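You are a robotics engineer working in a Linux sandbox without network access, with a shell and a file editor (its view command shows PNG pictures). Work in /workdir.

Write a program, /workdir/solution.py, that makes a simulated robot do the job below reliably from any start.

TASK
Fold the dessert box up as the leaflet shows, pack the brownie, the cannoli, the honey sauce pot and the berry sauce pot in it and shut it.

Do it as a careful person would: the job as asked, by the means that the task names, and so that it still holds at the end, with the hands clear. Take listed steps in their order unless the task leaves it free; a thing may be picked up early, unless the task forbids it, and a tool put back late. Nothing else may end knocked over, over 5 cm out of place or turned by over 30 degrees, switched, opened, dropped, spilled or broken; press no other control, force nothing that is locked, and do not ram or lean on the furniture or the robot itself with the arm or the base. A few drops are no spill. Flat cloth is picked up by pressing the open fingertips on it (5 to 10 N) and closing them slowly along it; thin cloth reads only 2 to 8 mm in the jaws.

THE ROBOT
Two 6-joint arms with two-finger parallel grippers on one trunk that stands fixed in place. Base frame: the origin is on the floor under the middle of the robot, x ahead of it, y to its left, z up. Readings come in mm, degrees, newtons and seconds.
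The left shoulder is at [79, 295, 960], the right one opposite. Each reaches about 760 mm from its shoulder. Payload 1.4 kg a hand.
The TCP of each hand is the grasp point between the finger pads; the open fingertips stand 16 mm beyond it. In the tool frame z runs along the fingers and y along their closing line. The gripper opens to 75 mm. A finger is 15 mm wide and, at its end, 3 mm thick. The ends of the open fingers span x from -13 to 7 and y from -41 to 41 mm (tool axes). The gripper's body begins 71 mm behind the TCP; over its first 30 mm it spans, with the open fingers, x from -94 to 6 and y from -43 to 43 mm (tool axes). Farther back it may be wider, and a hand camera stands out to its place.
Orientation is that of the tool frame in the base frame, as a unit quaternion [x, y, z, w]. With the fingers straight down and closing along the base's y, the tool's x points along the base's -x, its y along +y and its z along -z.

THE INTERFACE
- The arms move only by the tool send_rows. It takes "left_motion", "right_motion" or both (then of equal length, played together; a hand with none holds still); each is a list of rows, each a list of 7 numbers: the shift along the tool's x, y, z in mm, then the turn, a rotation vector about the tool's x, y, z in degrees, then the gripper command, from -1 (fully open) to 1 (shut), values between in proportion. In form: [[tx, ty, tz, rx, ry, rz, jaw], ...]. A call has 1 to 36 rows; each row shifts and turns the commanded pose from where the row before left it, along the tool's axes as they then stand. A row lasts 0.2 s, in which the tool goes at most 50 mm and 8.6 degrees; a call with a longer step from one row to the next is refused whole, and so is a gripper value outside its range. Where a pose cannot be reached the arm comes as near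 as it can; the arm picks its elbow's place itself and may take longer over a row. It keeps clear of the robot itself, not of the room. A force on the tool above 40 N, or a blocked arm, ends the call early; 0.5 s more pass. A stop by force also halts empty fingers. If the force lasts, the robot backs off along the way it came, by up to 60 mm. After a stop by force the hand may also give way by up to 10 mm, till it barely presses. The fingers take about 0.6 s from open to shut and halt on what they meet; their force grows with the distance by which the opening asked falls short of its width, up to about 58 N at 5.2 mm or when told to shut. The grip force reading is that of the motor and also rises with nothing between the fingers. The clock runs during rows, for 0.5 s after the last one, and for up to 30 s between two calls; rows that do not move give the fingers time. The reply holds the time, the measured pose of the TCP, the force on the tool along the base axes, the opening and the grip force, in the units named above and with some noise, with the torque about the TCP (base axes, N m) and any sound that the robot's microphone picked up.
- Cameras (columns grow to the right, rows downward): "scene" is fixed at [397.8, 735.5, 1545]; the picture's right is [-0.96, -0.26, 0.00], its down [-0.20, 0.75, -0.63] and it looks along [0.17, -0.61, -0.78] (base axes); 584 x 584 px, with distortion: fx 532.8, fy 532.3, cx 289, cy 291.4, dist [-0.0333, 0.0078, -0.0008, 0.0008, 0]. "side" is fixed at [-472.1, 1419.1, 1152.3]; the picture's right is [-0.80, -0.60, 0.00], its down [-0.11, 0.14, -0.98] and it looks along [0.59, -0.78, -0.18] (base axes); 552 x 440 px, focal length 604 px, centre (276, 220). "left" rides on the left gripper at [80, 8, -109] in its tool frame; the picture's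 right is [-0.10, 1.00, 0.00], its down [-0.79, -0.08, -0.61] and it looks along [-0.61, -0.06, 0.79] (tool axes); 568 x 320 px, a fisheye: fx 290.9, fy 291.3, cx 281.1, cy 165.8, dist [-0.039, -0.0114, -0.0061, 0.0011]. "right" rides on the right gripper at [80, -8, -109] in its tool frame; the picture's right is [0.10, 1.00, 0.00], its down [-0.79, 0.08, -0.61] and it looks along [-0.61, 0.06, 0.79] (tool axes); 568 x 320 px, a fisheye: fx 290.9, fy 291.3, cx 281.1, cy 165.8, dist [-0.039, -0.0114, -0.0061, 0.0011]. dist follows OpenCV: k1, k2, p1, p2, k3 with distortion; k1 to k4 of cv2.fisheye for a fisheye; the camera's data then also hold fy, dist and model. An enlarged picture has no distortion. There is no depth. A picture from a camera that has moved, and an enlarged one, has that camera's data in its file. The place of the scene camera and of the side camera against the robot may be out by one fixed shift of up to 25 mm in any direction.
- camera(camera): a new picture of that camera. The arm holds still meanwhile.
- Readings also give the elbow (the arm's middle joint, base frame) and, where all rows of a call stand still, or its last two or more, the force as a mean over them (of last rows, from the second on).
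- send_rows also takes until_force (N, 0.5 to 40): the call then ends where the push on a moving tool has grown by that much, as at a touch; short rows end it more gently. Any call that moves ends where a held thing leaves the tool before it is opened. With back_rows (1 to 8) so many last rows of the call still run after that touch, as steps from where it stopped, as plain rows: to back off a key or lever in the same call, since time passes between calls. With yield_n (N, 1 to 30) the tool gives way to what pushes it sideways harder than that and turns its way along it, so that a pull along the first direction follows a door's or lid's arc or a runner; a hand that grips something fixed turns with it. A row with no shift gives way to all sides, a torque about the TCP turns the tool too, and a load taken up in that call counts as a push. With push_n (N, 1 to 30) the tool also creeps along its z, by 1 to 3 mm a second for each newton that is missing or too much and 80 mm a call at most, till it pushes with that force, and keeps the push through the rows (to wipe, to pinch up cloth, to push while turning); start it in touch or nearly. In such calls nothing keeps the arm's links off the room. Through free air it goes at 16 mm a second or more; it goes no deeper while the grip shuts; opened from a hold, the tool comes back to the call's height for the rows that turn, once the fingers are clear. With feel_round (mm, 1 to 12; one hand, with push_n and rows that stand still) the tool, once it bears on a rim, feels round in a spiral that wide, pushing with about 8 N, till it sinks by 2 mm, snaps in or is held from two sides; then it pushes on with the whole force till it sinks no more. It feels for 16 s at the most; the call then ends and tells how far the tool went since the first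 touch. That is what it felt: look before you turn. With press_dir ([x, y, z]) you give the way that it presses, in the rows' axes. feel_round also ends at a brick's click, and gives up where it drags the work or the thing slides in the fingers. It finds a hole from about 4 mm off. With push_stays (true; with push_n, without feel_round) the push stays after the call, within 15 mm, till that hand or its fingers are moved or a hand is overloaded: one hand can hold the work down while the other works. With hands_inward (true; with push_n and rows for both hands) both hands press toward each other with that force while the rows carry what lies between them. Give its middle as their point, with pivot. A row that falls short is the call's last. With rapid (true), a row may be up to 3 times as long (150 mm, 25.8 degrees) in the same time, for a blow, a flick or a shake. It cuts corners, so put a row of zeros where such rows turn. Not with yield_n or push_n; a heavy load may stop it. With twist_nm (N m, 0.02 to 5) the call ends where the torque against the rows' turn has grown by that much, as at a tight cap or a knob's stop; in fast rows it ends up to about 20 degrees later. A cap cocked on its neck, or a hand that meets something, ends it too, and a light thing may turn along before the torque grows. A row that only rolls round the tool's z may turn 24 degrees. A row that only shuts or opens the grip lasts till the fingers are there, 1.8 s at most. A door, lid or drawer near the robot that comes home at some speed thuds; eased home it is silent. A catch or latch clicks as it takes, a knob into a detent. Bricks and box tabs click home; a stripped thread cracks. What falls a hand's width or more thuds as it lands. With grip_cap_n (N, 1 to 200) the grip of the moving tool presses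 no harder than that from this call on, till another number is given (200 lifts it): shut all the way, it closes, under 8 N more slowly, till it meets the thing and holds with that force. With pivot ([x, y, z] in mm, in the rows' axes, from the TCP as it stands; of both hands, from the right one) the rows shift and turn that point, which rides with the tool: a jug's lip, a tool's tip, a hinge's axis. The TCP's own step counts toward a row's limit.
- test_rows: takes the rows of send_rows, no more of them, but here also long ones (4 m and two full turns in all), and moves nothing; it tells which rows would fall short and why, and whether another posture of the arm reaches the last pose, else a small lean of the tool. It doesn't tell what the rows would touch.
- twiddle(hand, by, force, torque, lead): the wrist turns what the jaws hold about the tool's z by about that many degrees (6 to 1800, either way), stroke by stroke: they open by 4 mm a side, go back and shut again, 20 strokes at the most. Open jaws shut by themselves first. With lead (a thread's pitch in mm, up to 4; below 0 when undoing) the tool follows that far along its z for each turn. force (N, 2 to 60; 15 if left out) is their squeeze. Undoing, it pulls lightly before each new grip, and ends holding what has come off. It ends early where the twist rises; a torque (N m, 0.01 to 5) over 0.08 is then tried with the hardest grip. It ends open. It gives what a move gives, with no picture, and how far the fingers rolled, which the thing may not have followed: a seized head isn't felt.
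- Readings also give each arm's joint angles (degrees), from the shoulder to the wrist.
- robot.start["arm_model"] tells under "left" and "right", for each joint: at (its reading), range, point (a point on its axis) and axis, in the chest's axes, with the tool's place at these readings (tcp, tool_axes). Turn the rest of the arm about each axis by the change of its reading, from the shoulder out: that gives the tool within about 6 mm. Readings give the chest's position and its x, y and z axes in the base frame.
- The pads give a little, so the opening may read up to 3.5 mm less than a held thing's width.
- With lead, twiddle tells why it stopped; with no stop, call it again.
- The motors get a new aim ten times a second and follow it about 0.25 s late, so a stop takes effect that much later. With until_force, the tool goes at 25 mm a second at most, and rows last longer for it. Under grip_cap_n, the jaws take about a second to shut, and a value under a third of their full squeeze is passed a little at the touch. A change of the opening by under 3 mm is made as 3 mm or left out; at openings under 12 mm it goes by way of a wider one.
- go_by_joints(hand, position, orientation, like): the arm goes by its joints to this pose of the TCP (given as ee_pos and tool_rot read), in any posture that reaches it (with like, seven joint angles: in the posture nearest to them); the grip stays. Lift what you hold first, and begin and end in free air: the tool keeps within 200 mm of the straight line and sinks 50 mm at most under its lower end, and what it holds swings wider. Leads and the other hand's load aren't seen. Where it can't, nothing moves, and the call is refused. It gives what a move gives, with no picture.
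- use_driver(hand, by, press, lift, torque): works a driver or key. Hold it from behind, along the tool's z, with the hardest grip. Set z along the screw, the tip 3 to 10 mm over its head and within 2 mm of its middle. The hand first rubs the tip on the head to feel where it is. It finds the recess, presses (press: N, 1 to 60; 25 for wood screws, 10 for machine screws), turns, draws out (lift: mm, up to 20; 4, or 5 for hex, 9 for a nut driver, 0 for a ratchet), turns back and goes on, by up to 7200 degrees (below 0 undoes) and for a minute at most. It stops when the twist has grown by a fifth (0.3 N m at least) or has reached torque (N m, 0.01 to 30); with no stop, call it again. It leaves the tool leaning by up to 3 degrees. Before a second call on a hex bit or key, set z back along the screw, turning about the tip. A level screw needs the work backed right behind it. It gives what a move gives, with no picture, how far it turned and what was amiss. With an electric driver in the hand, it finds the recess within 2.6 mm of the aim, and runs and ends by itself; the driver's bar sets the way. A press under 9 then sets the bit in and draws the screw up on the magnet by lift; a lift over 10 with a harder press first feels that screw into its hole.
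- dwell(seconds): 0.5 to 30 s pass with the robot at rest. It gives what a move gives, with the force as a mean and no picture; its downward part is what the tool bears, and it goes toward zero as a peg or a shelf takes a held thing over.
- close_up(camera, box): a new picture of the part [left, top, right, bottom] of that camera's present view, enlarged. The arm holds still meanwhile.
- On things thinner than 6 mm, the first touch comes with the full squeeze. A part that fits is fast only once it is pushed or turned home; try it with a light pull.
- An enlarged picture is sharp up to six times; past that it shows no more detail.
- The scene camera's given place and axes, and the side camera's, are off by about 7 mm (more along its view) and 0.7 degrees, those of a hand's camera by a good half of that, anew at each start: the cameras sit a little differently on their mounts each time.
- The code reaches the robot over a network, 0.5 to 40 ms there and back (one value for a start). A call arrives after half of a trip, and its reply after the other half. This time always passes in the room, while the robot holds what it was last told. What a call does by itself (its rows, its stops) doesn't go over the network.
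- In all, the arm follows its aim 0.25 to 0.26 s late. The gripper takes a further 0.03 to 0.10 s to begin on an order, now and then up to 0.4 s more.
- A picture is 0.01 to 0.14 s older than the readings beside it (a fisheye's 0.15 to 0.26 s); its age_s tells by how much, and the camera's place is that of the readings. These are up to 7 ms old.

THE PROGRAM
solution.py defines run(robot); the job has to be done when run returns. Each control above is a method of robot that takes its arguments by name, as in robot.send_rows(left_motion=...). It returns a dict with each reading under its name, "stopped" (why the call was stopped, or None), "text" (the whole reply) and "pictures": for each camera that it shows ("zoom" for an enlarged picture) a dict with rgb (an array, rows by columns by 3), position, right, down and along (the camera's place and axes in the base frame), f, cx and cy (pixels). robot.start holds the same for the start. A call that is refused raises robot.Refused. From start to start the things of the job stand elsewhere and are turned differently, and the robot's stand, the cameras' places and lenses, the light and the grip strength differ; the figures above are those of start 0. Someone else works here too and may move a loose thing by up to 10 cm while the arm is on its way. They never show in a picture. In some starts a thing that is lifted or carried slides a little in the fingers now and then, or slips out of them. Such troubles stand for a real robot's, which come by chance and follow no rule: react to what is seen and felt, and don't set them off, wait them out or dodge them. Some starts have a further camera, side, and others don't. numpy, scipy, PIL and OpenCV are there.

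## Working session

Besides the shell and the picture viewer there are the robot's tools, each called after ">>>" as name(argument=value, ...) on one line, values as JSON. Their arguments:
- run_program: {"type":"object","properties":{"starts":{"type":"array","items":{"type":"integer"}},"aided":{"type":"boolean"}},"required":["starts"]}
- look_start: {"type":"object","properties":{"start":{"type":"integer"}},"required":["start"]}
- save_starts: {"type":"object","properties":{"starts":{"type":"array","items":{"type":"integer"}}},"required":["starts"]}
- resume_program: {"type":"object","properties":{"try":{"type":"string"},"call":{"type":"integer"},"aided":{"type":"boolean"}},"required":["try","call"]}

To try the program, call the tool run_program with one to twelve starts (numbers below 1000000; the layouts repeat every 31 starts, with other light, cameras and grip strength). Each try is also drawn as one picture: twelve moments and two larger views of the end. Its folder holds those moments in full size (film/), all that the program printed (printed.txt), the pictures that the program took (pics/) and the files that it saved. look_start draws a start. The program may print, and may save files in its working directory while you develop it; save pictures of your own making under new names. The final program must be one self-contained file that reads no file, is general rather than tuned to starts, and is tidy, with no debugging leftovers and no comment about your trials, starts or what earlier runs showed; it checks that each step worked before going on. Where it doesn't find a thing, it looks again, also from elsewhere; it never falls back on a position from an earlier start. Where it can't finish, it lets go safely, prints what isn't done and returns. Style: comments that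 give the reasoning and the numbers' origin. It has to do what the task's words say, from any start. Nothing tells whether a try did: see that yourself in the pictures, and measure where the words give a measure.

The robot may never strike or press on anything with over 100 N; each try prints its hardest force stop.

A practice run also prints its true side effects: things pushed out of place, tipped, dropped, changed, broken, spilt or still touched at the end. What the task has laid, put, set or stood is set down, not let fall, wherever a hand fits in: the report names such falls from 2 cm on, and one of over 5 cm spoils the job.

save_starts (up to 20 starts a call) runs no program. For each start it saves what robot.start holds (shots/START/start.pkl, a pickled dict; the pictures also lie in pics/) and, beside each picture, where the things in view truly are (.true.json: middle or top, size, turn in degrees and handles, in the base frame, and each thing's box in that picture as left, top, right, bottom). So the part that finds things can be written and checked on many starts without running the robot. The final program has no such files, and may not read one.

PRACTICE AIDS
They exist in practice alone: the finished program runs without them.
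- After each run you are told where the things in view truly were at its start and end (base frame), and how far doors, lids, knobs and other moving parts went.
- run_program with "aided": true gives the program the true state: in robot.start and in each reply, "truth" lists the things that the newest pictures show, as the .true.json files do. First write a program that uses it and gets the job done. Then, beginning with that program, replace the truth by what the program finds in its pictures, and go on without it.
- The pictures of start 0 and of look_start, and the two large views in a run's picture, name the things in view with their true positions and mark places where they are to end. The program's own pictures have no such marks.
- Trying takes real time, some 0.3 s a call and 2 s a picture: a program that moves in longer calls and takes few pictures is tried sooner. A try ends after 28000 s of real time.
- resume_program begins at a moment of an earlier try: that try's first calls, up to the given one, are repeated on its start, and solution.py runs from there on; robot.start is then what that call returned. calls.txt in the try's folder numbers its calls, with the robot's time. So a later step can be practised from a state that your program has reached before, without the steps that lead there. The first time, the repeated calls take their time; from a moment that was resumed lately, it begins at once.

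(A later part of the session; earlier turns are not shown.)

```bash
cd /workdir; cat dev/c4_paths.py
```

```text
# ---------------------------------------------------------------- the paths of the fingers

# A crease yields from about 14 degrees on, at 0.1 (ears) to 0.3 N m (walls, lid). Held for 5 s or
# more, it springs back to about 0.55 of the angle, so a right angle takes bending to 160.
# Most paths come in parts, between which the readings are looked at. Points and forces are in
# the box frame; an option is a choice of posture that does not change what the card feels.

class Grip:
    """A pinch on the front wall, or on the finished right wall, by which the box is held and slid."""

    def __init__(self, arm, wall, side, along, at, height=30):
        self.arm, self.wall, self.side, self.along, self.at, self.height = arm, wall, side, along, at, height

    def __repr__(self):
        return str((self.arm.name, self.wall, self.side, self.along, self.at))

    def pose(self, box, angle=90, press=0, lift=0):
        """With the front wall at `angle`; `lift` raises this wall, tipping the box on its far edge."""
        force = -press * Z
        if self.wall == 'front':
            W = rot(Y, angle - 90)
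            R = W @ rot(X, self.along) @ astride(-X, 0, self.side)
            p = np.array([-64, self.at, CARD / 2]) + W @ (self.height * Z)
            return box.pose(p + [128 - np.sqrt(128 ** 2 - lift ** 2), 0, lift], R, 0, None, force)
        # The moment moves the centre of pressure 60 mm in, or the left side would stand free.
        W, foot = rot(X, lift / 8), np.array([0, -104, 0])
        p = foot + W @ (np.array([self.at, -100, self.height]) - foot)
        R = W @ rot(Y, -self.along) @ astride(-Y, 0, -1)
        return box(p), box.R @ R, 0, np.r_[box.R @ force, box.R @ (-60 * press * X)]

    def approach(self, box):
        """Above the wall, astride it, and shut. A wall that leans out is taken more upright than it
        stands, so that the lower finger scoops it up."""
        angle = box.angles['front'] if self.wall == 'front' else 90
        shut = self.pose(box, min(90, angle + 24))
        p = self.pose(box, min(90, angle + 8))[0] if angle < 70 else self.pose(box, min(90, angle))[0]
        around = p, shut[1], 50 if angle < 70 else 38, NO_FORCE
        return [drawn_back(around, 65), around, shut]

    def locate(self, box):
        """The box where the hand says that it is."""
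        p, R = self.arm.pose()
        normal = box.R[:, 0 if self.wall == 'front' else 1]
        felt = R[:, 1] * np.sign(R[:, 1] @ normal)
        yaw = box.place[2] + (azimuth(felt) - azimuth(normal) + 180) % 360 - 180
        if self.wall == 'front':
            box = box.folded({'front': 90 - np.degrees(np.arcsin(felt[2]))})
        shift = p - self.pose(box.at((0, 0, yaw)), box.angles['front'])[0]
        return box.at((*shift[:2], yaw))


def grips(arm, wall):
    """Pinches that lean the hand away from the other one; the front wall's middle has a notch."""
    if wall == 'right':
        return [(abs(a - 35) / 10 + abs(x + 20) / 20, Grip(arm, wall, -1, a, x, 33))
                for a in (25, 35, 45) for x in (-15, -25, -35)]
    return [(abs(a - 25) / 10 + abs(y - 35) / 10, Grip(arm, wall, k, -arm.side * a, arm.side * y, 33))
            for k in (1, -1) for a in (0, 15, 25, 35, -15) for y in (35, 50, 65)]


DIP = -4.5      # a stroke begins at this angle, which presses the outer finger on the table


def stroke(box, out, option, thumb, angle, gap, press=0, jaw=None):
    """One finger, the thumb, stands by a crease, and the other beyond the flat panel's edge. As the
    hand rolls about the thumb by `angle`, that finger takes the edge up with it. The hand also pulls
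    a little inwards, which keeps the thumb from creeping onto the panel."""
    return box.pose(thumb, astride(out, -angle, *option), gap, -out, -press * (Z + 0.18 * out), jaw)


def stroke_path(box, out, thumb, top, option):
    at = partial(stroke, box, out, option)
    return [at(thumb + 45 * Z, DIP, 75), at(thumb, DIP, 75, 20), at(thumb, top, 60, 20)]


def swing_parts(box, option):
    """Pinch the raised tuck flap and swing it up and over: lid and back wall follow as one plate."""
    def at(plate, flap, force=0, gap=0, shift=0):
        p = np.array([64 + shift, 40, CARD / 2]) + rot(-Y, plate) @ (189.5 * X) + rot(-Y, flap) @ (22 * X)
        return box.pose(p, astride(X, 90 - flap, *option), gap, None, rot(-Y, plate) @ (force * Z))
    now = box.angles['back']
    around = at(now, np.interp(now, [0, 20, 95], [90, 100, 148]), gap=66, shift=8)
    up = [at(a, np.interp(a, [0, 20, 95], [90, 100, 148]), 1.6) for a in (10, 20, 35, 50, 65, 80, 95) if a > now]
    return [[drawn_back(around, 60)], [around], [at(now, np.interp(now, [0, 20, 95], [90, 100, 148]))], up,
            [at(80, 140, 1), at(65, 128), at(52, 116)]]


def over_parts(box, option):
    """The leading finger of the open hand pushes that plate upright by its top, then slides down to
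    the back wall and bends it over. It comes down late, as a low push would turn the blank about
    the holding finger; but before the ears meet the table, or the lid would bend instead."""
    side, along, tilt = option
    R, hinge, now = rot(X, along) @ astride(X, tilt, side), np.array([64, 40, CARD / 2]), box.angles['back']

    def at(angle, radius, force=0, out=0, up=0, inward=0):
        W = rot(-Y, angle)
        return box.pose(hinge + W @ [radius, 0, -4 - out] + up * Z, R, 75, -X, W @ [-inward, 0, force])

    def top(angle, force=0, out=0, up=-34):
        return box.pose(hinge + rot(-Y, angle) @ (190 * X) + [9 + out, 0, up], R, 75, -X, -force * X)
    start = min(now, 88)
    return [[top(start, 0, 27, 70)], [top(start, 0, 27), top(start, 1)],
            [top(a, 1.5) for a in (60, 75, 90) if a > start] + [at(100, 145, 1.5), at(108, 120, 1.7)],
            [at(120, 100, 2, inward=0.7)], [at(129, 72, 3.5, inward=1.5)], [at(135, 55, 5.5, inward=1.5)],
            [at(143, 54, 8, inward=1)], [at(157, 54, 10)], [at(157, 54, 10)],
            [at(135, 54, 4), at(110, 54, 1), at(95, 54, 0, 15), at(90, 60, 0, 35, 70)]]


def hold_path(box, option):
    """Press the card on the table with the shut fingers; partly along them, as the wrist is weak across them."""
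    point, towards, tilt, roll = option
    point, R = np.array([*point, CARD]), leaning(towards, tilt, roll)
    return [box.pose(point + 45 * Z, R, 0), box.pose(point, R, 0, None, 18 * unit(0.4 * R[:, 2] - 0.6 * Z))]


def ear_parts(box, arm, wall, option):
    """The shut fingers push an ear in, to 160 degrees: it comes to rest at 95 and creeps on to 82."""
    side, end, ear = arm.side, 1 if wall == 'back' else -1, '%s %s ear' % (arm.name, wall)
    first, last, tilt, roll, last_roll = option

    def at(angle, force, out=0, y=141):
        bent, t = box.folded({ear: angle, wall: min(box.angles[wall], 90)} if angle > 0 else {ear: angle}), np.clip(angle / 150, 0, 1)
        p = box.local(bent.on(ear, [end * (88 if wall == 'front' else 85), side * (134 if angle > 30 else y), -5 - out]))
        R = leaning(side * (first + t * (last - first)), tilt, side * (roll + t * (last_roll - roll)))
        return box.pose(p, R, 0, None, box.R.T @ bent.frame(ear)[0] @ (force * Z))
    # A back ear has been bent backwards, so the fingers begin beyond its whole length and well
    # within its end. They push low, or its wall would lean in and wedge it on the side flap.
    if wall == 'back':
        (behind, *near), most = (at(0, 0, 66, 121), at(0, 0, 38, 121), at(0, 0, 15, 131)), 160
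    else:
        (behind, *near), most = (at(0, 0, 20), at(0, 0, 15, 134)), 152
    return [[drawn_back(behind, 55)], [behind], [*near, at(0, 0.5), at(25, 1)], [at(50, 1.2), at(75, 1.2)],
            [at(95, 1.2), at(115, 1.2)], [at(135, 1.5), at(most, 1.8)], [at(most, 1.8)],
            [at(130, 1), at(100, 0), at(75, 0), at(65, 0, 25)]]


def sweep_parts(box, arm, option):
    """The shut fingers go under the side flap, lift it by its end and bend it over the ears. They
    follow the curve that the three creases take by themselves, or the flap would slide off them."""
    out, side = arm.side * Y, arm.side

    def at(z, y):
        return box.pose([-15, side * y, z], astride(out, 50, *option), 0)

    def on(outer, inner, tilt, radius=57, force=2.0):
        """On the inner wall; both angles are from the table."""
        W, V = rot(cross(out, Z), outer), rot(cross(out, Z), inner)
        p = np.array([-15, side * 103, CARD / 2]) + W @ (65 * out) + V @ (radius * out - 4 * Z)
        return box.pose(p, astride(out, tilt, *option), 0, None, V @ (force * Z))
    return [[at(30, 275)], [at(18, 262), at(14, 226)], [on(12, 17, 50, force=1)], [on(30, 36, 50, force=1.3)],
            [on(52, 58, 50, force=1), on(72, 83, 50, force=1.5)], [on(90, 112, 50), on(90, 135, 48, 54)],
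            [on(90, 165, 42, 52, 2.5)], [on(90, 197, 36, 50, 3)],
            [on(88, 160, 42, 52, 1), on(70, 125, 46, 54, 0), at(125, 160), at(150, 200)]]


def roll_parts(box, arm, option):
    """The leading finger of the open hand rolls the inner wall over the ears and down, while the
    trailing one keeps the outer wall upright; then the jaws shut on the double wall."""
    out, side, (along, first_along, x) = arm.side * Y, arm.side, option

    def on(outer, inner, tilt, gap=75, force=0.0, off=0, up=0):
        W, V = rot(cross(out, Z), outer), rot(cross(out, Z), inner)
        p = np.array([x, side * 103, CARD / 2 + up]) + W @ (65 * out) + V @ (52 * out - (6 + off) * Z)
        R = rot(Y, -np.interp(tilt, [0, 40], [along, first_along])) @ astride(out, tilt, side)
        return box.pose(p, R, gap, -out, V @ (force * Z))

    def at(z, tilt, gap, inward, down, t=1.0, jaw=None):
        """By the trailing finger. The hand lies flatter as it sinks, to bring its palm over the fold."""
        R = rot(Y, -np.interp(tilt, [3, 40], [along + t * (42 - along), first_along])) @ astride(out, tilt, side)
        return box.pose([x + t * (36 - x), side * 105, z], R, gap, out, [0, -side * inward, -down], jaw)
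    if box.angles[arm.name + ' inner'] < 30:
        upright = [[on(68, 125, 40, force=1.5), on(86, 160, 38, force=2)], [on(90, 184, 24, 70, 2.5)]]
    else:       # once rolled, the inner wall no longer brings the outer one up: it would jam on the ears
        upright = [[on(68, 125, 40), at(44, 40, 66, 7, 0, 0)], [at(48, 22, 64, 7, 0, 0)]]
    return [[on(45, 95, 40, off=20, up=30)], [on(45, 95, 40, off=10)], *upright,
            [at(55, 3, 58, 6, 2, 0), at(48, 0, 56, 6, 5, 0.2), at(42, -2, 52, 6, 6, 0.4), at(33, -3, 46, 6, 5, 0.7),
             at(22, -4, 38, 5, 3), at(16, -4, 32, 4, 1)],
            [at(15, -4, 20, 2, -1), at(15, -1, 9, 1, -3, jaw=0)]]


def palm(box, arm, y, force, tilt, gap, up=0):
    """With the fingers astride the double wall at y, the edge of the hand's body presses on its top."""
    R = rot(Y, -48) @ astride(arm.side * Y, tilt, arm.side)
    edge, force = R @ [6, 0, -87], force * unit(0.45 * R[:, 2] - 0.55 * Z)
    tips = np.array([40, arm.side * y - 0.5 * edge[1], 69 + up - edge[2]])
    return box(tips), box.R @ R, gap, np.r_[box.R @ force, box.R @ cross(edge, force)]


def lean_parts(box, arm, loose, option):
    """The shut fingers push the lid back to 32 degrees; it rests at about 15. A back wall that is
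    still loose gives instead, and then rests some 6 degrees farther back."""
    def at(angle, force=0.0, off=0):
        bent = box.folded({'lid': 0, 'back': 90 + 0.75 * angle} if loose else {'lid': angle, 'back': 90})
        p = box.local(bent.on('lid', [128 + 70, arm.side * 66, CARD + 3 + off]))
        return box.pose(p, leaning(*option), 0, None, rot(-Y, angle) @ ((0.6 if loose else 1) * force * X))
    now = max(box.angles['lid'] + box.angles['back'] - 90, 0)
    clear = drawn_back(at(now, 0, 25), 50)
    return [[clear], [at(now, 0, 15)], [at(0), at(-16, 3.5)], [at(-30, 4)], [at(-32, 4)], [at(-18, 1), at(-8, 0, 15), clear]]


def wing_parts(box, arm, option):
    """The near finger brings a wing round to the front, and the jaws pinch it flat on the lid: it
    comes to rest at about 102. At first the hand turns with the wing and pushes its edge with the
    finger's back; on a shorter lever the lid would fold instead. The lid is held forward in the
    pinch, which takes out its backward lean."""
    side, name, (tilt, most) = arm.side, arm.name + ' wing', option

    def at(wing, lid, turned, force=0.0, depth=26, height=54, gap=66, off=4, back=91, jaw=None):
        bent, turned = box.folded({name: wing, 'lid': lid, 'back': back}), min(turned, most)
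        off += (54 - depth) * max(sin(turned + 13 - wing), 0)       # the finger's back tapers by 13 degrees
        p = box.local(bent.on(name, [128 + height, side * (92 + depth), -off]))
        R = rot(Z, side * turned) @ rot(X, -side * tilt) @ astride(-X, 0, -side)
        return box.pose(p, R, gap, -X, force * (box.R.T @ bent.frame(name)[0] @ Z), jaw)
    now, lid = min(box.angles[name], 0), box.angles['lid']
    rest, held = 0.75 * lid, np.clip(-lid, 0, 12)
    behind = at(now, lid, 15, off=28, back=box.angles['back'] - 3)
    return [[drawn_back(behind, 62)], [behind], [at(now, lid, 15, 1), at(22, rest + 3, 20, 2.8)], [at(45, rest + 4, 40, 3.3)],
            [at(68, rest + 4, 45, 4, 31, 58)], [at(88, rest + 2, 38, 5.5, 35, 62)], [at(105, rest, 10, 5.5, 36, 60, 60, 3)],
            [at(118, rest - 2, 0, 5, 36, 55, 44, 1), at(135, rest - 2, 0, 3, 33, 52, 32, 0)],
            [at(155, rest, 0, 1, 27, 48, 20, 0), at(178, rest, 0, 0, 24, 46, 6, 0, jaw=0)],
            [at(178, held, 0, -0.4 * held, 24, 46, 6, 0, jaw=0)],
            [at(150, 0, 0, 0, 27, 46, 45, 0), at(120, 0, 0, 0, 30, 46, 65, 0), at(100, 0, 0, 0, 34, 46, 70, 8),
             at(95, 0, 0, 0, 34, 46, 70, 55)]]


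def on_flap(box, lid, flap, depth, off):
    """A point before the tuck flap's outer face, `depth` from its crease, in the box frame."""
    return box.local(box.folded({'lid': lid, 'flap': flap, 'back': 90}).on('flap', [254 + depth, 0, -off]))


def lower_parts(box, towards):
    """A fingertip at the root of the tuck flap brings the lid down to 68 degrees; it rests at 38.
    It pushes mostly towards the lid's hinge, which keeps it from sliding and the box in place."""
    def at(lid, flap, off=0, inward=0.0, onward=0.0):
        return box.pose(on_flap(box, lid, flap, 12, 4 + off), leaning(towards, 40), 0, None,
                        rot(-Y, lid + 8) @ [-onward, 0, -inward])
    lid, flap = box.angles['lid'], box.angles['flap']
    way = [(14, 74, 0, 7, 1.5), (26, 74, 0, 7, 2), (38, 74, 0, 6, 2), (50, 72, 0, 5, 2), (60, 72, 0, 4, 2), (68, 72, 0, 3.5, 2)]
    return [[at(lid, flap, 40)], [at(lid, flap, 14)],
            [at(lid, flap), at(lid + 3, 70, 0, 6, 0.5)] + [at(*v) for v in way if v[0] > lid + 3],
            [at(60, 68, 0, 2, 1), at(48, 68, 0, 1, 0.5), at(42, 68, 8), at(35, 68, 30)]]


def back_stop(box, option, off=0, force=0.0, up=0):
    """The shut fingers stand behind the back wall, touching it at its middle."""
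    R, balls = leaning(*option), hand_balls(0, -1)
    centres = np.array([65.4, 0, 42]) + balls[:, :3] @ R.T
    behind_wall = (centres[:, 2] - balls[:, 3] / 2 < 66) & (centres[:, 1] > -104)
    depth = np.where(behind_wall, 65.4 + balls[:, 3] - centres[:, 0], -99)
    first = depth.argmax()
    return box.pose([65.4 + depth[first] + off, -centres[first, 1] - 5, 42 + up], R, 0, None, -force * X)


def shut_parts(box, option):
    """The near pad folds the tuck flap under to 115 degrees, leads it in behind the front wall,
    and the far fingertip presses the lid home."""
    def hand(tilt):
        return rot(-Y, tilt) @ rot(X, option[1]) @ astride(-X, 0, option[0])

    def at(lid, flap, inward=0.0, onward=0.0, off=0, tilt=30):
        return box.pose(on_flap(box, lid, flap, 40, off), hand(tilt), 55, -X, rot(-Y, lid + 17) @ [-onward, 0, -inward])

    def top(lid, force, up=0, tilt=12):
        return box.pose(np.array([64, 0, 65.4 + up]) + rot(-Y, lid) @ [3, 0, 75], hand(tilt), 75, X, -force * Z)
    lid, flap = min(box.angles['lid'], 57), box.angles['flap']
    return [[at(lid, flap, off=55)], [at(lid, flap, off=16)], [at(lid, flap), at(lid, 80, 2.5)], [at(lid + 2, 98, 5)],
            [at(lid + 4, 115, 8)], [at(lid + 6, 115, 8, 0.5)], [at(max(lid + 6, 56), 115, 8, 1)], [at(63, 115, 8, 1.5)],
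            [at(69, 112, 7.5, 2, tilt=27)], [top(70, 3, tilt=17), top(72, 3)], [top(82, 6), top(90, 14)],
            [top(90, 0), top(90, 0, 60)]]
```

```bash
cd /workdir; cat dev/c5_see.py; cat dev/c3_plan.py
```

```text
# ---------------------------------------------------------------- looking

class Looker(Planner):
    """Takes the pictures, and keeps the knowledge of the box up to date."""

    def __init__(self, robot):
        super().__init__(robot)
        self.fixed = {name: View(robot.start['pictures'][name]) for name in ('scene', 'side') if name in robot.start['pictures']}
        self.mounts = {}    # of each fixed camera: how its true place differs from the given one
        self.parting = {}   # of each camera: the tint between card and table
        self.locked = set()     # the side walls that have clicked home
        self.wares = {}     # of each thing seen: its foot and heading
        self.hints = []     # places where something looked like one of them

    def enlarged(self, name, middle, half):
        """A picture from a fixed camera of what lies within `half` of a point."""
        whole = self.fixed[name]
        pixel, size = whole.project(middle), np.array(whole.rgb.shape[1::-1])
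        half = half * whole.f[0] / np.linalg.norm(middle - whole.p) * size / size[0]
        corners = np.r_[np.clip(pixel - half, 0, size - 40), np.clip(pixel + half, 40, size)]
        view = View(self.robot.close_up(camera=name, box=corners.tolist())['pictures']['zoom'])
        if name in self.mounts:
            shift, W = self.mounts[name]
            view.p, view.R = view.p + shift, W @ view.R
        view.name = name
        return view

    def viewpoints(self, arm, count=6):
        """Postures, as unlike as can be, from which the hand's camera sees the blank."""
        rng, box = np.random.default_rng(0), self.box
        heading, options = azimuth(box.p - arm.points[0]), []
        for _ in range(300):
            R = rot(Z, heading) @ turn([rng.uniform(-30, 30), rng.uniform(-40, 15), 0]) @ rot(Z, rng.uniform(-85, 85)) @ DOWN
            sight = R @ arm.mount[1][:, 2]
            camera = box([rng.uniform(-40, 80), rng.uniform(-100, 100), 0]) - sight * rng.uniform(260, 330)
            p = camera - R @ arm.mount[0]
            if p[2] > TABLE + 90 and camera[2] > TABLE + 130 and 230 < p[0] < box.p[0] + 120 and sight[2] < -0.55:
                q = arm.solve(p, R, arm.goal)
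                if q is not None and arm.room(q) > 8 and Sweep(arm, [(q, 75, NO_FORCE)]).to_room(None, 45) > 20:
                    options.append(q)
        chosen = sorted(options, key=lambda q: np.abs(q - arm.goal).max())[:1]
        while len(chosen) < min(count, len(options)):
            chosen.append(max(options, key=lambda q: min(np.linalg.norm((q - c) * [1, 1, 1, 1, 1, 0.6]) for c in chosen)))
        return chosen

    def survey(self, arm, postures, views):
        """Add pictures of the blank from these postures to those by which the arm is calibrated."""
        while postures:
            q = postures.pop(int(np.argmin([np.abs(q - arm.goal).max() for q in postures])))
            self.swing(arm, [q], wait=2)
            view = self.look(arm)
            if fit_camera(view, self.box, (40, 25, 16, 8, 4, 3) if len(views) < 2 else (12, 6, 3)):
                views.append(view)
                calibrate(arm, views, self.box)
        self.swing(arm, [arm.solve(*parked(arm), arm.goal)])

    def look_round(self):
        """Find the blank, calibrate arms and cameras against it, and map the table."""
        for arm in self.arms:
            arm.errors = np.zeros(len(ERRORS))
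        first = [self.look(arm) for arm in self.arms]
        self.move({arm: [parked(arm)] for arm in self.arms}, 240)
        scene = View(self.robot.camera(camera='scene')['pictures']['scene'])
        self.box, self.mounts = find_blank(first + [scene]), {}
        if self.box is None:
            raise Failed('the blank is not in sight')
        # The right hand looks first and last; if the blank is moved meanwhile, its pictures disagree.
        views, postures = {arm: [] for arm in self.arms}, self.viewpoints(self.right)
        self.survey(self.right, postures[:3], views[self.right])
        self.survey(self.left, self.viewpoints(self.left), views[self.left])
        enlarged = [self.enlarged(name, self.box([90, 0, 0]), 330) for name in self.fixed]
        self.survey(self.right, postures[3:], views[self.right])
        if any(len(views[arm]) < 4 or calibrate(arm, views[arm], self.box) > 2.5 for arm in self.arms):
            raise Failed('the pictures of the blank disagree')
        # The first guess of the blank's place is some cm out, which both arms' errors have taken up.
        for _ in range(2):
            errors = np.mean([arm.errors for arm in self.arms], 0)
            xy = (self.box.p - MIDDLE - errors[6:9]) @ rot(Z, errors[11]) + MIDDLE
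            self.box = Box((*xy[:2], self.box.place[2] - errors[11]))
            for arm in self.arms:
                calibrate(arm, views[arm], self.box)
        seen = [view for arm in self.arms for view in views[arm]]
        for view in seen:
            view.p, view.R = camera_place(view, view.arm.errors)
        self.parting = {arm.name: np.median([view.parting for view in views[arm]]) for arm in self.arms}
        for view in enlarged:
            p, R = view.p, view.R
            if fit_camera(view, self.box, (50, 30, 16, 8, 4, 3), (15, 0.7)):
                self.mounts[view.name], self.parting[view.name] = (view.p - p, view.R @ R.T), view.parting
        if 'scene' in self.mounts:
            shift, W = self.mounts['scene']
            scene.p, scene.R, scene.parting = scene.p + shift, W @ scene.R, self.parting['scene']
            seen.append(scene)
        self.table = Table(np.any([sort_colours(from_above(view), view.parting)[0] for view in seen], 0), self.box)

    def watch(self, arm, point, distance, around=0, dip=48):
        """A picture of a point from this hand, from about that far round from the side of the arm's
        base and that steeply. The point comes to lie between the tips of the open fingers."""
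        def path(option):
            heading, down, roll = option
            sight = rot(Z, heading) @ rot(Y, down) @ X
            R = rot(sight, roll) @ leaning(heading, 57 - down)
            return [(point - distance * sight - R @ arm.mount[0], R, 75, NO_FORCE)]
        heading = azimuth(point - arm.points[0]) + around
        options = [(abs(a) / 8 + abs(d) / 5 + abs(roll) / 15, (heading + a, dip + d, roll))
                   for a in (0, -20, 20, -40, 40) for d in (0, 12, 24) for roll in (0, -30, 30)]
        plan = self.choose(arm, options, path, resting(self.other(arm)), [self.box])
        if plan.score < 0:
            return None
        self.travel(arm, path(plan.option)[0], wait=2)
        return self.look(arm)

    def evidence(self, view):
        balls = [arm_balls(arm, arm.q, arm.width) for arm in self.arms]
        return Evidence(view, self.parting[view.name], [np.concatenate(part) for part in zip(*balls)])

    def sense(self, moved=(), stay=False):
        """Fit the box to the fixed cameras' pictures. While something is in doubt, a free hand goes
        to look as well, unless the hands must stay. A side flap goes by its outer wall's name."""
        believed, flaps = self.box, [name.replace('outer', part) for name in moved for part in ('top', 'inner')]
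        fixed = ['floor'] + [name for name in PANELS if name.split()[0] in self.locked and 'wing' not in name]
        fixed += ['front', 'back'] if self.locked else ['front'] if self.grip else []
        loose = [name for name, angle in believed.angles.items() if name not in fixed and (
            name in [*moved, *flaps] or abs(angle) > 3 or name in UPPER and believed.angles['back'] > 20)]
        free = sorted((arm for arm in self.arms if not (stay or self.busy(arm))), key=lambda arm: resting(arm).to_box(believed))
        from_hands = []
        for arm, around in [(arm, around) for around in (-25, 25) for arm in free][:2] + [(None, None)]:
            evidence = from_hands + [self.evidence(self.enlarged(name, self.box([20, 0, 60]), 240 if self.locked else 290))
                                     for name in self.mounts]
            self.box, leads = fit_box(evidence, believed, moved, loose)
            if agreement(evidence, self.box) < 0.47:     # a right fit has about 0.63, a wrong one 0.3
                self.box, leads = max((self.box, leads), fit_box(evidence, believed, moved, loose, 114),
                                      key=lambda fit: agreement(evidence, fit[0]))
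                leads['floor'] *= agreement(evidence, self.box) > 0.47
            doubtful = min(leads, key=leads.get)
            if leads[doubtful] > (3 if doubtful == 'floor' else 5) or not arm:
                break
            point = self.box.on(doubtful, EDGES[doubtful][0].mean(0))
            view = self.watch(arm, (point + self.box([0, 0, 60])) / 2, 350, around * arm.side)
            from_hands += [self.evidence(view)] if view else []
        if self.grip:
            self.grip.at = self.box.tip(self.grip.arm)[int(self.grip.wall == 'front')]

    def approach(self, arm, pose):
        """Travel to a pose by the box, and make sure that nobody has moved the box meanwhile."""
        self.travel(arm, pose)
        believed = self.box
        self.sense(stay=True)
        if np.linalg.norm(self.box.place - believed.place) > 15:
            raise Failed('the box has been moved')
        self.box = believed

    def spot(self, name, view, middle, reach):
        """Note where this thing shows in a picture. Where it is expected, a fainter likeness will do."""
        score, foot, heading = find_ware(view, self.parting[view.name], name, middle, reach)
        score = score and score / WARES[name].likeness * (self.box.distance(foot[None], ['floor'])[0] > 15)
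        if score > (0.7 if reach < 40 else 1):
            self.wares[name] = foot, heading
            return True
        self.hints += [foot] if score > 0.65 else []

    def find(self, names):
        """Find these things in the right arm's reach: by the scene camera, then by looking round with
        that hand. It looks first at faint likenesses, as part of a thing may have been hidden."""
        arm, area = self.right, np.array([470, -200, TABLE])
        for side in self.arms:
            self.park(side)
        view = self.enlarged('scene', area, 330) if 'scene' in self.mounts else None
        found, tried, self.hints = set(), [], []

        def apart(places, others):
            return [p for p in places if all(np.linalg.norm(p - other) > 35 for other in others)]
        for _ in range(12):
            found |= {name for name in names - found if view and self.spot(name, view, area, 330)}
            if found == names:
                return
            places = [np.mean([foot for foot, _ in self.wares.values()] or [area], 0)]
            places += apart(self.hints, [self.wares[name][0] for name in found])
            places += [area + (*v, 0) for v in ((0, 0), (150, 0), (0, 160), (0, -160), (-110, 0), (150, -130))]
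            places = apart(places, tried)
            if places:
                tried.append(places[0])
            view = places and self.watch(arm, places[0], 330, (0, 30, -30)[len(self.places) % 3], 62)
        raise Failed('not in sight: ' + ', '.join(names - found))


# ---------------------------------------------------------------- planning

ARM_GAP = 22    # the robot's own check between the arms is this much wider than my balls at worst
AMPLE = 20      # more clearance than this counts no more
Plan = namedtuple('Plan', 'score option sweep')


class Sweep:
    """All the balls of an arm along its way, given as (joint readings, gap, force) steps."""

    def __init__(self, arm, steps):
        def balls(poses):
            each = [arm_balls(arm, *pose) for pose in poses]
            return np.vstack([b[0] for b in each]), np.concatenate([b[1] for b in each])
        self.arm, self.steps = arm, steps
        real = [step[:2] for step in steps]
        aimed = [(q + arm.lead(q, force), gap) for q, gap, force in steps if force.any()]
        self.centres, self.radii = balls(real)
        self.claimed = balls(real + aimed) if aimed else (self.centres, self.radii)     # the robot checks the aims
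        self.room = min(arm.room(q) for q, _ in real + aimed)

    def to_arm(self, other):
        (a, r), (b, s) = self.claimed, other.claimed
        return (cdist(a, b) - r[:, None] - s).min() - ARM_GAP

    def to_box(self, box, panels=PANELS, thicker=0):
        """Clearance from these panels; balls up to radius `thicker` (the fingers' ends) may touch."""
        use = self.radii > thicker
        return (box.distance(self.centres[use], panels) - self.radii[use]).min()

    def to_room(self, table, above=0):
        """Clearance of the hand's body from the table top, and of all from the things on it and
        from the robot's own shelf (x under 160, z from 800 to 865)."""
        x, _, z = self.centres.T
        shelf = np.hypot(np.maximum(x - 160, 0), np.maximum(np.abs(z - 832) - 33, 0)) - 17
        top = np.where((self.radii > 9) | (above > 0), z - TABLE - above - 5, np.inf)
        things = table.clearance(self.centres) + 5 if table else np.inf
        return (np.minimum(np.minimum(shelf, top), things) - self.radii).min()


def resting(arm):
    return Sweep(arm, [(arm.goal, arm.gap, arm.force)])


def together(*plans):
    """Several plans of one arm as one."""
    score = min(plan.score for plan in plans)
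    if score == -np.inf:
        return Plan(score, None, None)
    steps = [step for plan in plans for step in plan.sweep.steps]
    return Plan(score, [plan.option for plan in plans], Sweep(plans[0].sweep.arm, steps))


def reach(arm, p, R):
    """Joint readings for a pose, or None."""
    away = p - arm.points[0]
    for roll in (50, -50):
        seed = np.array([0, 30, 85, 60, 90, roll], float)
        seed[0] = arm.at[0] + np.sign(arm.axes[0, 2]) * (azimuth(away) - azimuth(arm.points[3] - arm.points[0]))
        q = arm.solve(p, R, seed)
        if q is not None:
            return q


def follow(arm, path, q=None):
    """Steps (joint readings, gap, force) at the poses of a path, or None where one is out of reach."""
    steps = []
    for p, R, gap, force in path:
        q = reach(arm, p, R) if q is None else arm.solve(p, R, q)
        if q is None:
            return None
        steps.append((q, gap, force))
    return steps


def ends(parts):
    return [part[-1] for part in parts]


def drawn_back(step, by):
    """The same step of a path, farther back along the fingers."""
    p, R, gap, _ = step
    return p - by * R[:, 2], R, gap, NO_FORCE


def crowding(arm, step, distance):
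    """How far the hand, at this step of a path, falls short of keeping 12 mm from something."""
    p, R, gap, _ = step
    balls = hand_balls(gap, arm.side)
    return max(0, 12 - (distance(balls[:, :3] @ R.T + p) - balls[:, 3]).min())


def parked(arm):
    """A pose out of the other arm's way and out of the view of the box."""
    return np.array([270, arm.side * 430, TABLE + 200]), rot(Z, arm.side * 20) @ DOWN


class Planner(Rig):
    """Chooses postures, ways through the air and places for the box."""

    def __init__(self, robot):
        super().__init__(robot)
        self.box = self.table = self.grip = None
        # What has failed would fail again in the same way. So these options and places of the box,
        # from the earlier tries at the present step, cost more.
        self.options, self.places = [], []

    def busy(self, arm):
        return arm.force.any() or len(arm.load) or self.grip and self.grip.arm is arm

    def choose(self, arm, options, path, beside=None, boxes=(), panels=PANELS, things=True):
        """The best of these (price, option) pairs: its path keeps farthest from the joints' limits,
        the room, the other arm (`beside`) and these panels of the boxes. A score of 0 means just clear."""
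        best = Plan(-np.inf, None, None)
        options = [(price + 5 * self.options.count(repr(option)), option) for price, option in options]
        for price, option in sorted(options, key=lambda pair: pair[0]):
            if AMPLE - price <= best.score:
                break
            steps = follow(arm, path(option))
            if steps is None:
                continue
            sweep = Sweep(arm, steps)
            score = min(AMPLE, 2 * (sweep.room - 6), sweep.to_room(things and self.table))
            if beside and score - price > best.score:
                score = min(score, sweep.to_arm(beside))
            for box in boxes:
                if score - price > best.score:
                    score = min(score, sweep.to_box(box, panels, 4) + (10 if len(boxes) == 1 else 0))
            if score - price > best.score:
                best = Plan(score - price, option, sweep)
        return best

    def site(self, liked, rate):
        """The best place for the box near the liked one, and the option that `rate` gave there.
        The box stays where it is if that will do."""
        stride = np.array([15, 20, 6])
        places = np.array([self.box.place] + [liked + stride * v for v in product(range(-4, 7), range(-6, 10), range(-5, 6))])
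        price = 0.7 * np.linalg.norm((places - liked) / stride, axis=1)
        price[0] = -8
        for tried in self.places[1:]:
            price += 20 * (np.linalg.norm((places - tried) / stride, axis=1) < 2)
        hope, enough = np.full(len(places), 12.0), 12.0
        best, rated = (-np.inf, None, None), 0
        while rated < 60:
            i = (hope - price).argmax()
            if hope[i] - price[i] <= best[0] + 1:
                break
            score, option = self.table.room_for(self.box.at(places[i])) - 10, None
            steep = 25
            if score - price[i] > best[0] + 1 and score > -12:
                reached, option = rate(self.box.at(places[i]))
                steep = steep if score < reached else 8
                score, rated = min(score, enough, max(reached, -30)), rated + 1
                if reached > -30 and score - price[i] > best[0]:
                    best = score - price[i], places[i], option
            # A place is hardly much better than its neighbour, which spares rating most of them.
            hope = np.minimum(hope, score + steep * np.linalg.norm((places - places[i]) / stride, axis=1))
            hope[i] = -np.inf
        if best[1] is None:
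            raise Failed('no place for the box is in reach')
        return best[1:]

    def route(self, place):
        """The box on its way to a place: straight there, or in a bow that keeps it off the other things."""
        def way(bow):
            return [self.box.at(self.box.place + t * (place - self.box.place) + 4 * t * (1 - t) * bow)
                    for t in np.linspace(0, 1, 9)]

        def merit(bow):
            return min(15, *map(self.table.room_for, way(bow)[1:-1])) - 0.03 * np.linalg.norm(bow)
        bows = [np.array(v) for v in product((0, -25, 25), (0, 30, 60), (0, -10, 10))]
        return way(bows[0] if merit(bows[0]) == 15 else max(bows, key=merit))

    def travel(self, arm, pose, wait=0):
        """Bring a hand through free air to a pose, round the box and the other arm."""
        gap = pose[2] if len(pose) > 2 else arm.gap
        q, idle = reach(arm, *pose[:2]), self.other(arm)
        if q is None:
            raise Failed('the %s arm does not reach %s' % (arm.name, np.round(pose[0])))
        if not self.busy(idle) and Sweep(arm, [(q, gap, NO_FORCE)]).to_arm(resting(idle)) < 10:
            self.park(idle)
        other = resting(idle)
        if arm.lost:
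            self.regain(arm)

        def clearance(q):
            sweep = Sweep(arm, [(q, g, NO_FORCE) for g in {arm.gap, gap}])
            return min(sweep.to_arm(other) + 15, sweep.to_box(self.box), sweep.to_room(self.table, 20) + 15)
        nodes = [arm.goal, q, reach(arm, *parked(arm))]
        for end in nodes[:2]:
            p, R = arm.true(end)[:2]
            home, aside = unit((arm.points[0] - p) * [1, 1, 0]), arm.side * Y
            for shift in (-70 * R[:, 2], 70 * Z, 150 * Z, 100 * Z + 90 * home, 190 * Z + 90 * home,
                          100 * Z + 130 * aside, 130 * aside + 60 * home):
                nodes.append(arm.solve(p + shift, R, end))
        nodes = [n for n in nodes if n is not None]
        slack = [min(25, clearance(n)) for n in nodes[:2]] + [25] * len(nodes)
        length = cdist(*[np.array(nodes) * [8, 7, 5, 3, 3, 2]] * 2)     # roughly mm at the hand
        cost, checked = length + 30, set()
        while True:     # shortest route; its legs are looked at only when they are wanted
            before = dijkstra(cost, indices=1, return_predecessors=True)[1]
            route = [0]
            while route[-1] != 1:
                route.append(before[route[-1]])
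            legs = [leg for leg in zip(route, route[1:]) if leg not in checked]
            if not legs:
                break
            for i, j in legs:
                t = np.linspace(0, 1, int(length[i, j] / 25) + 3)[1:-1]
                wanted = np.minimum(22, np.interp(t, [0, 0.3, 0.7, 1], [slack[i], 22, 22, slack[j]])) - 3
                line = nodes[i] + t[:, None] * (nodes[j] - nodes[i])
                short = max(w - clearance(v) for w, v in zip(wanted, line))
                cost[i, j] = cost[j, i] = length[i, j] + 30 + 100 * max(short, 0)
                checked |= {(i, j), (j, i)}
        self.swing(arm, [nodes[i] for i in route[1:]], gap, wait)

    def park(self, arm):
        if np.linalg.norm(arm.true(arm.goal)[0] - parked(arm)[0]) > 5:
            self.travel(arm, parked(arm))
```

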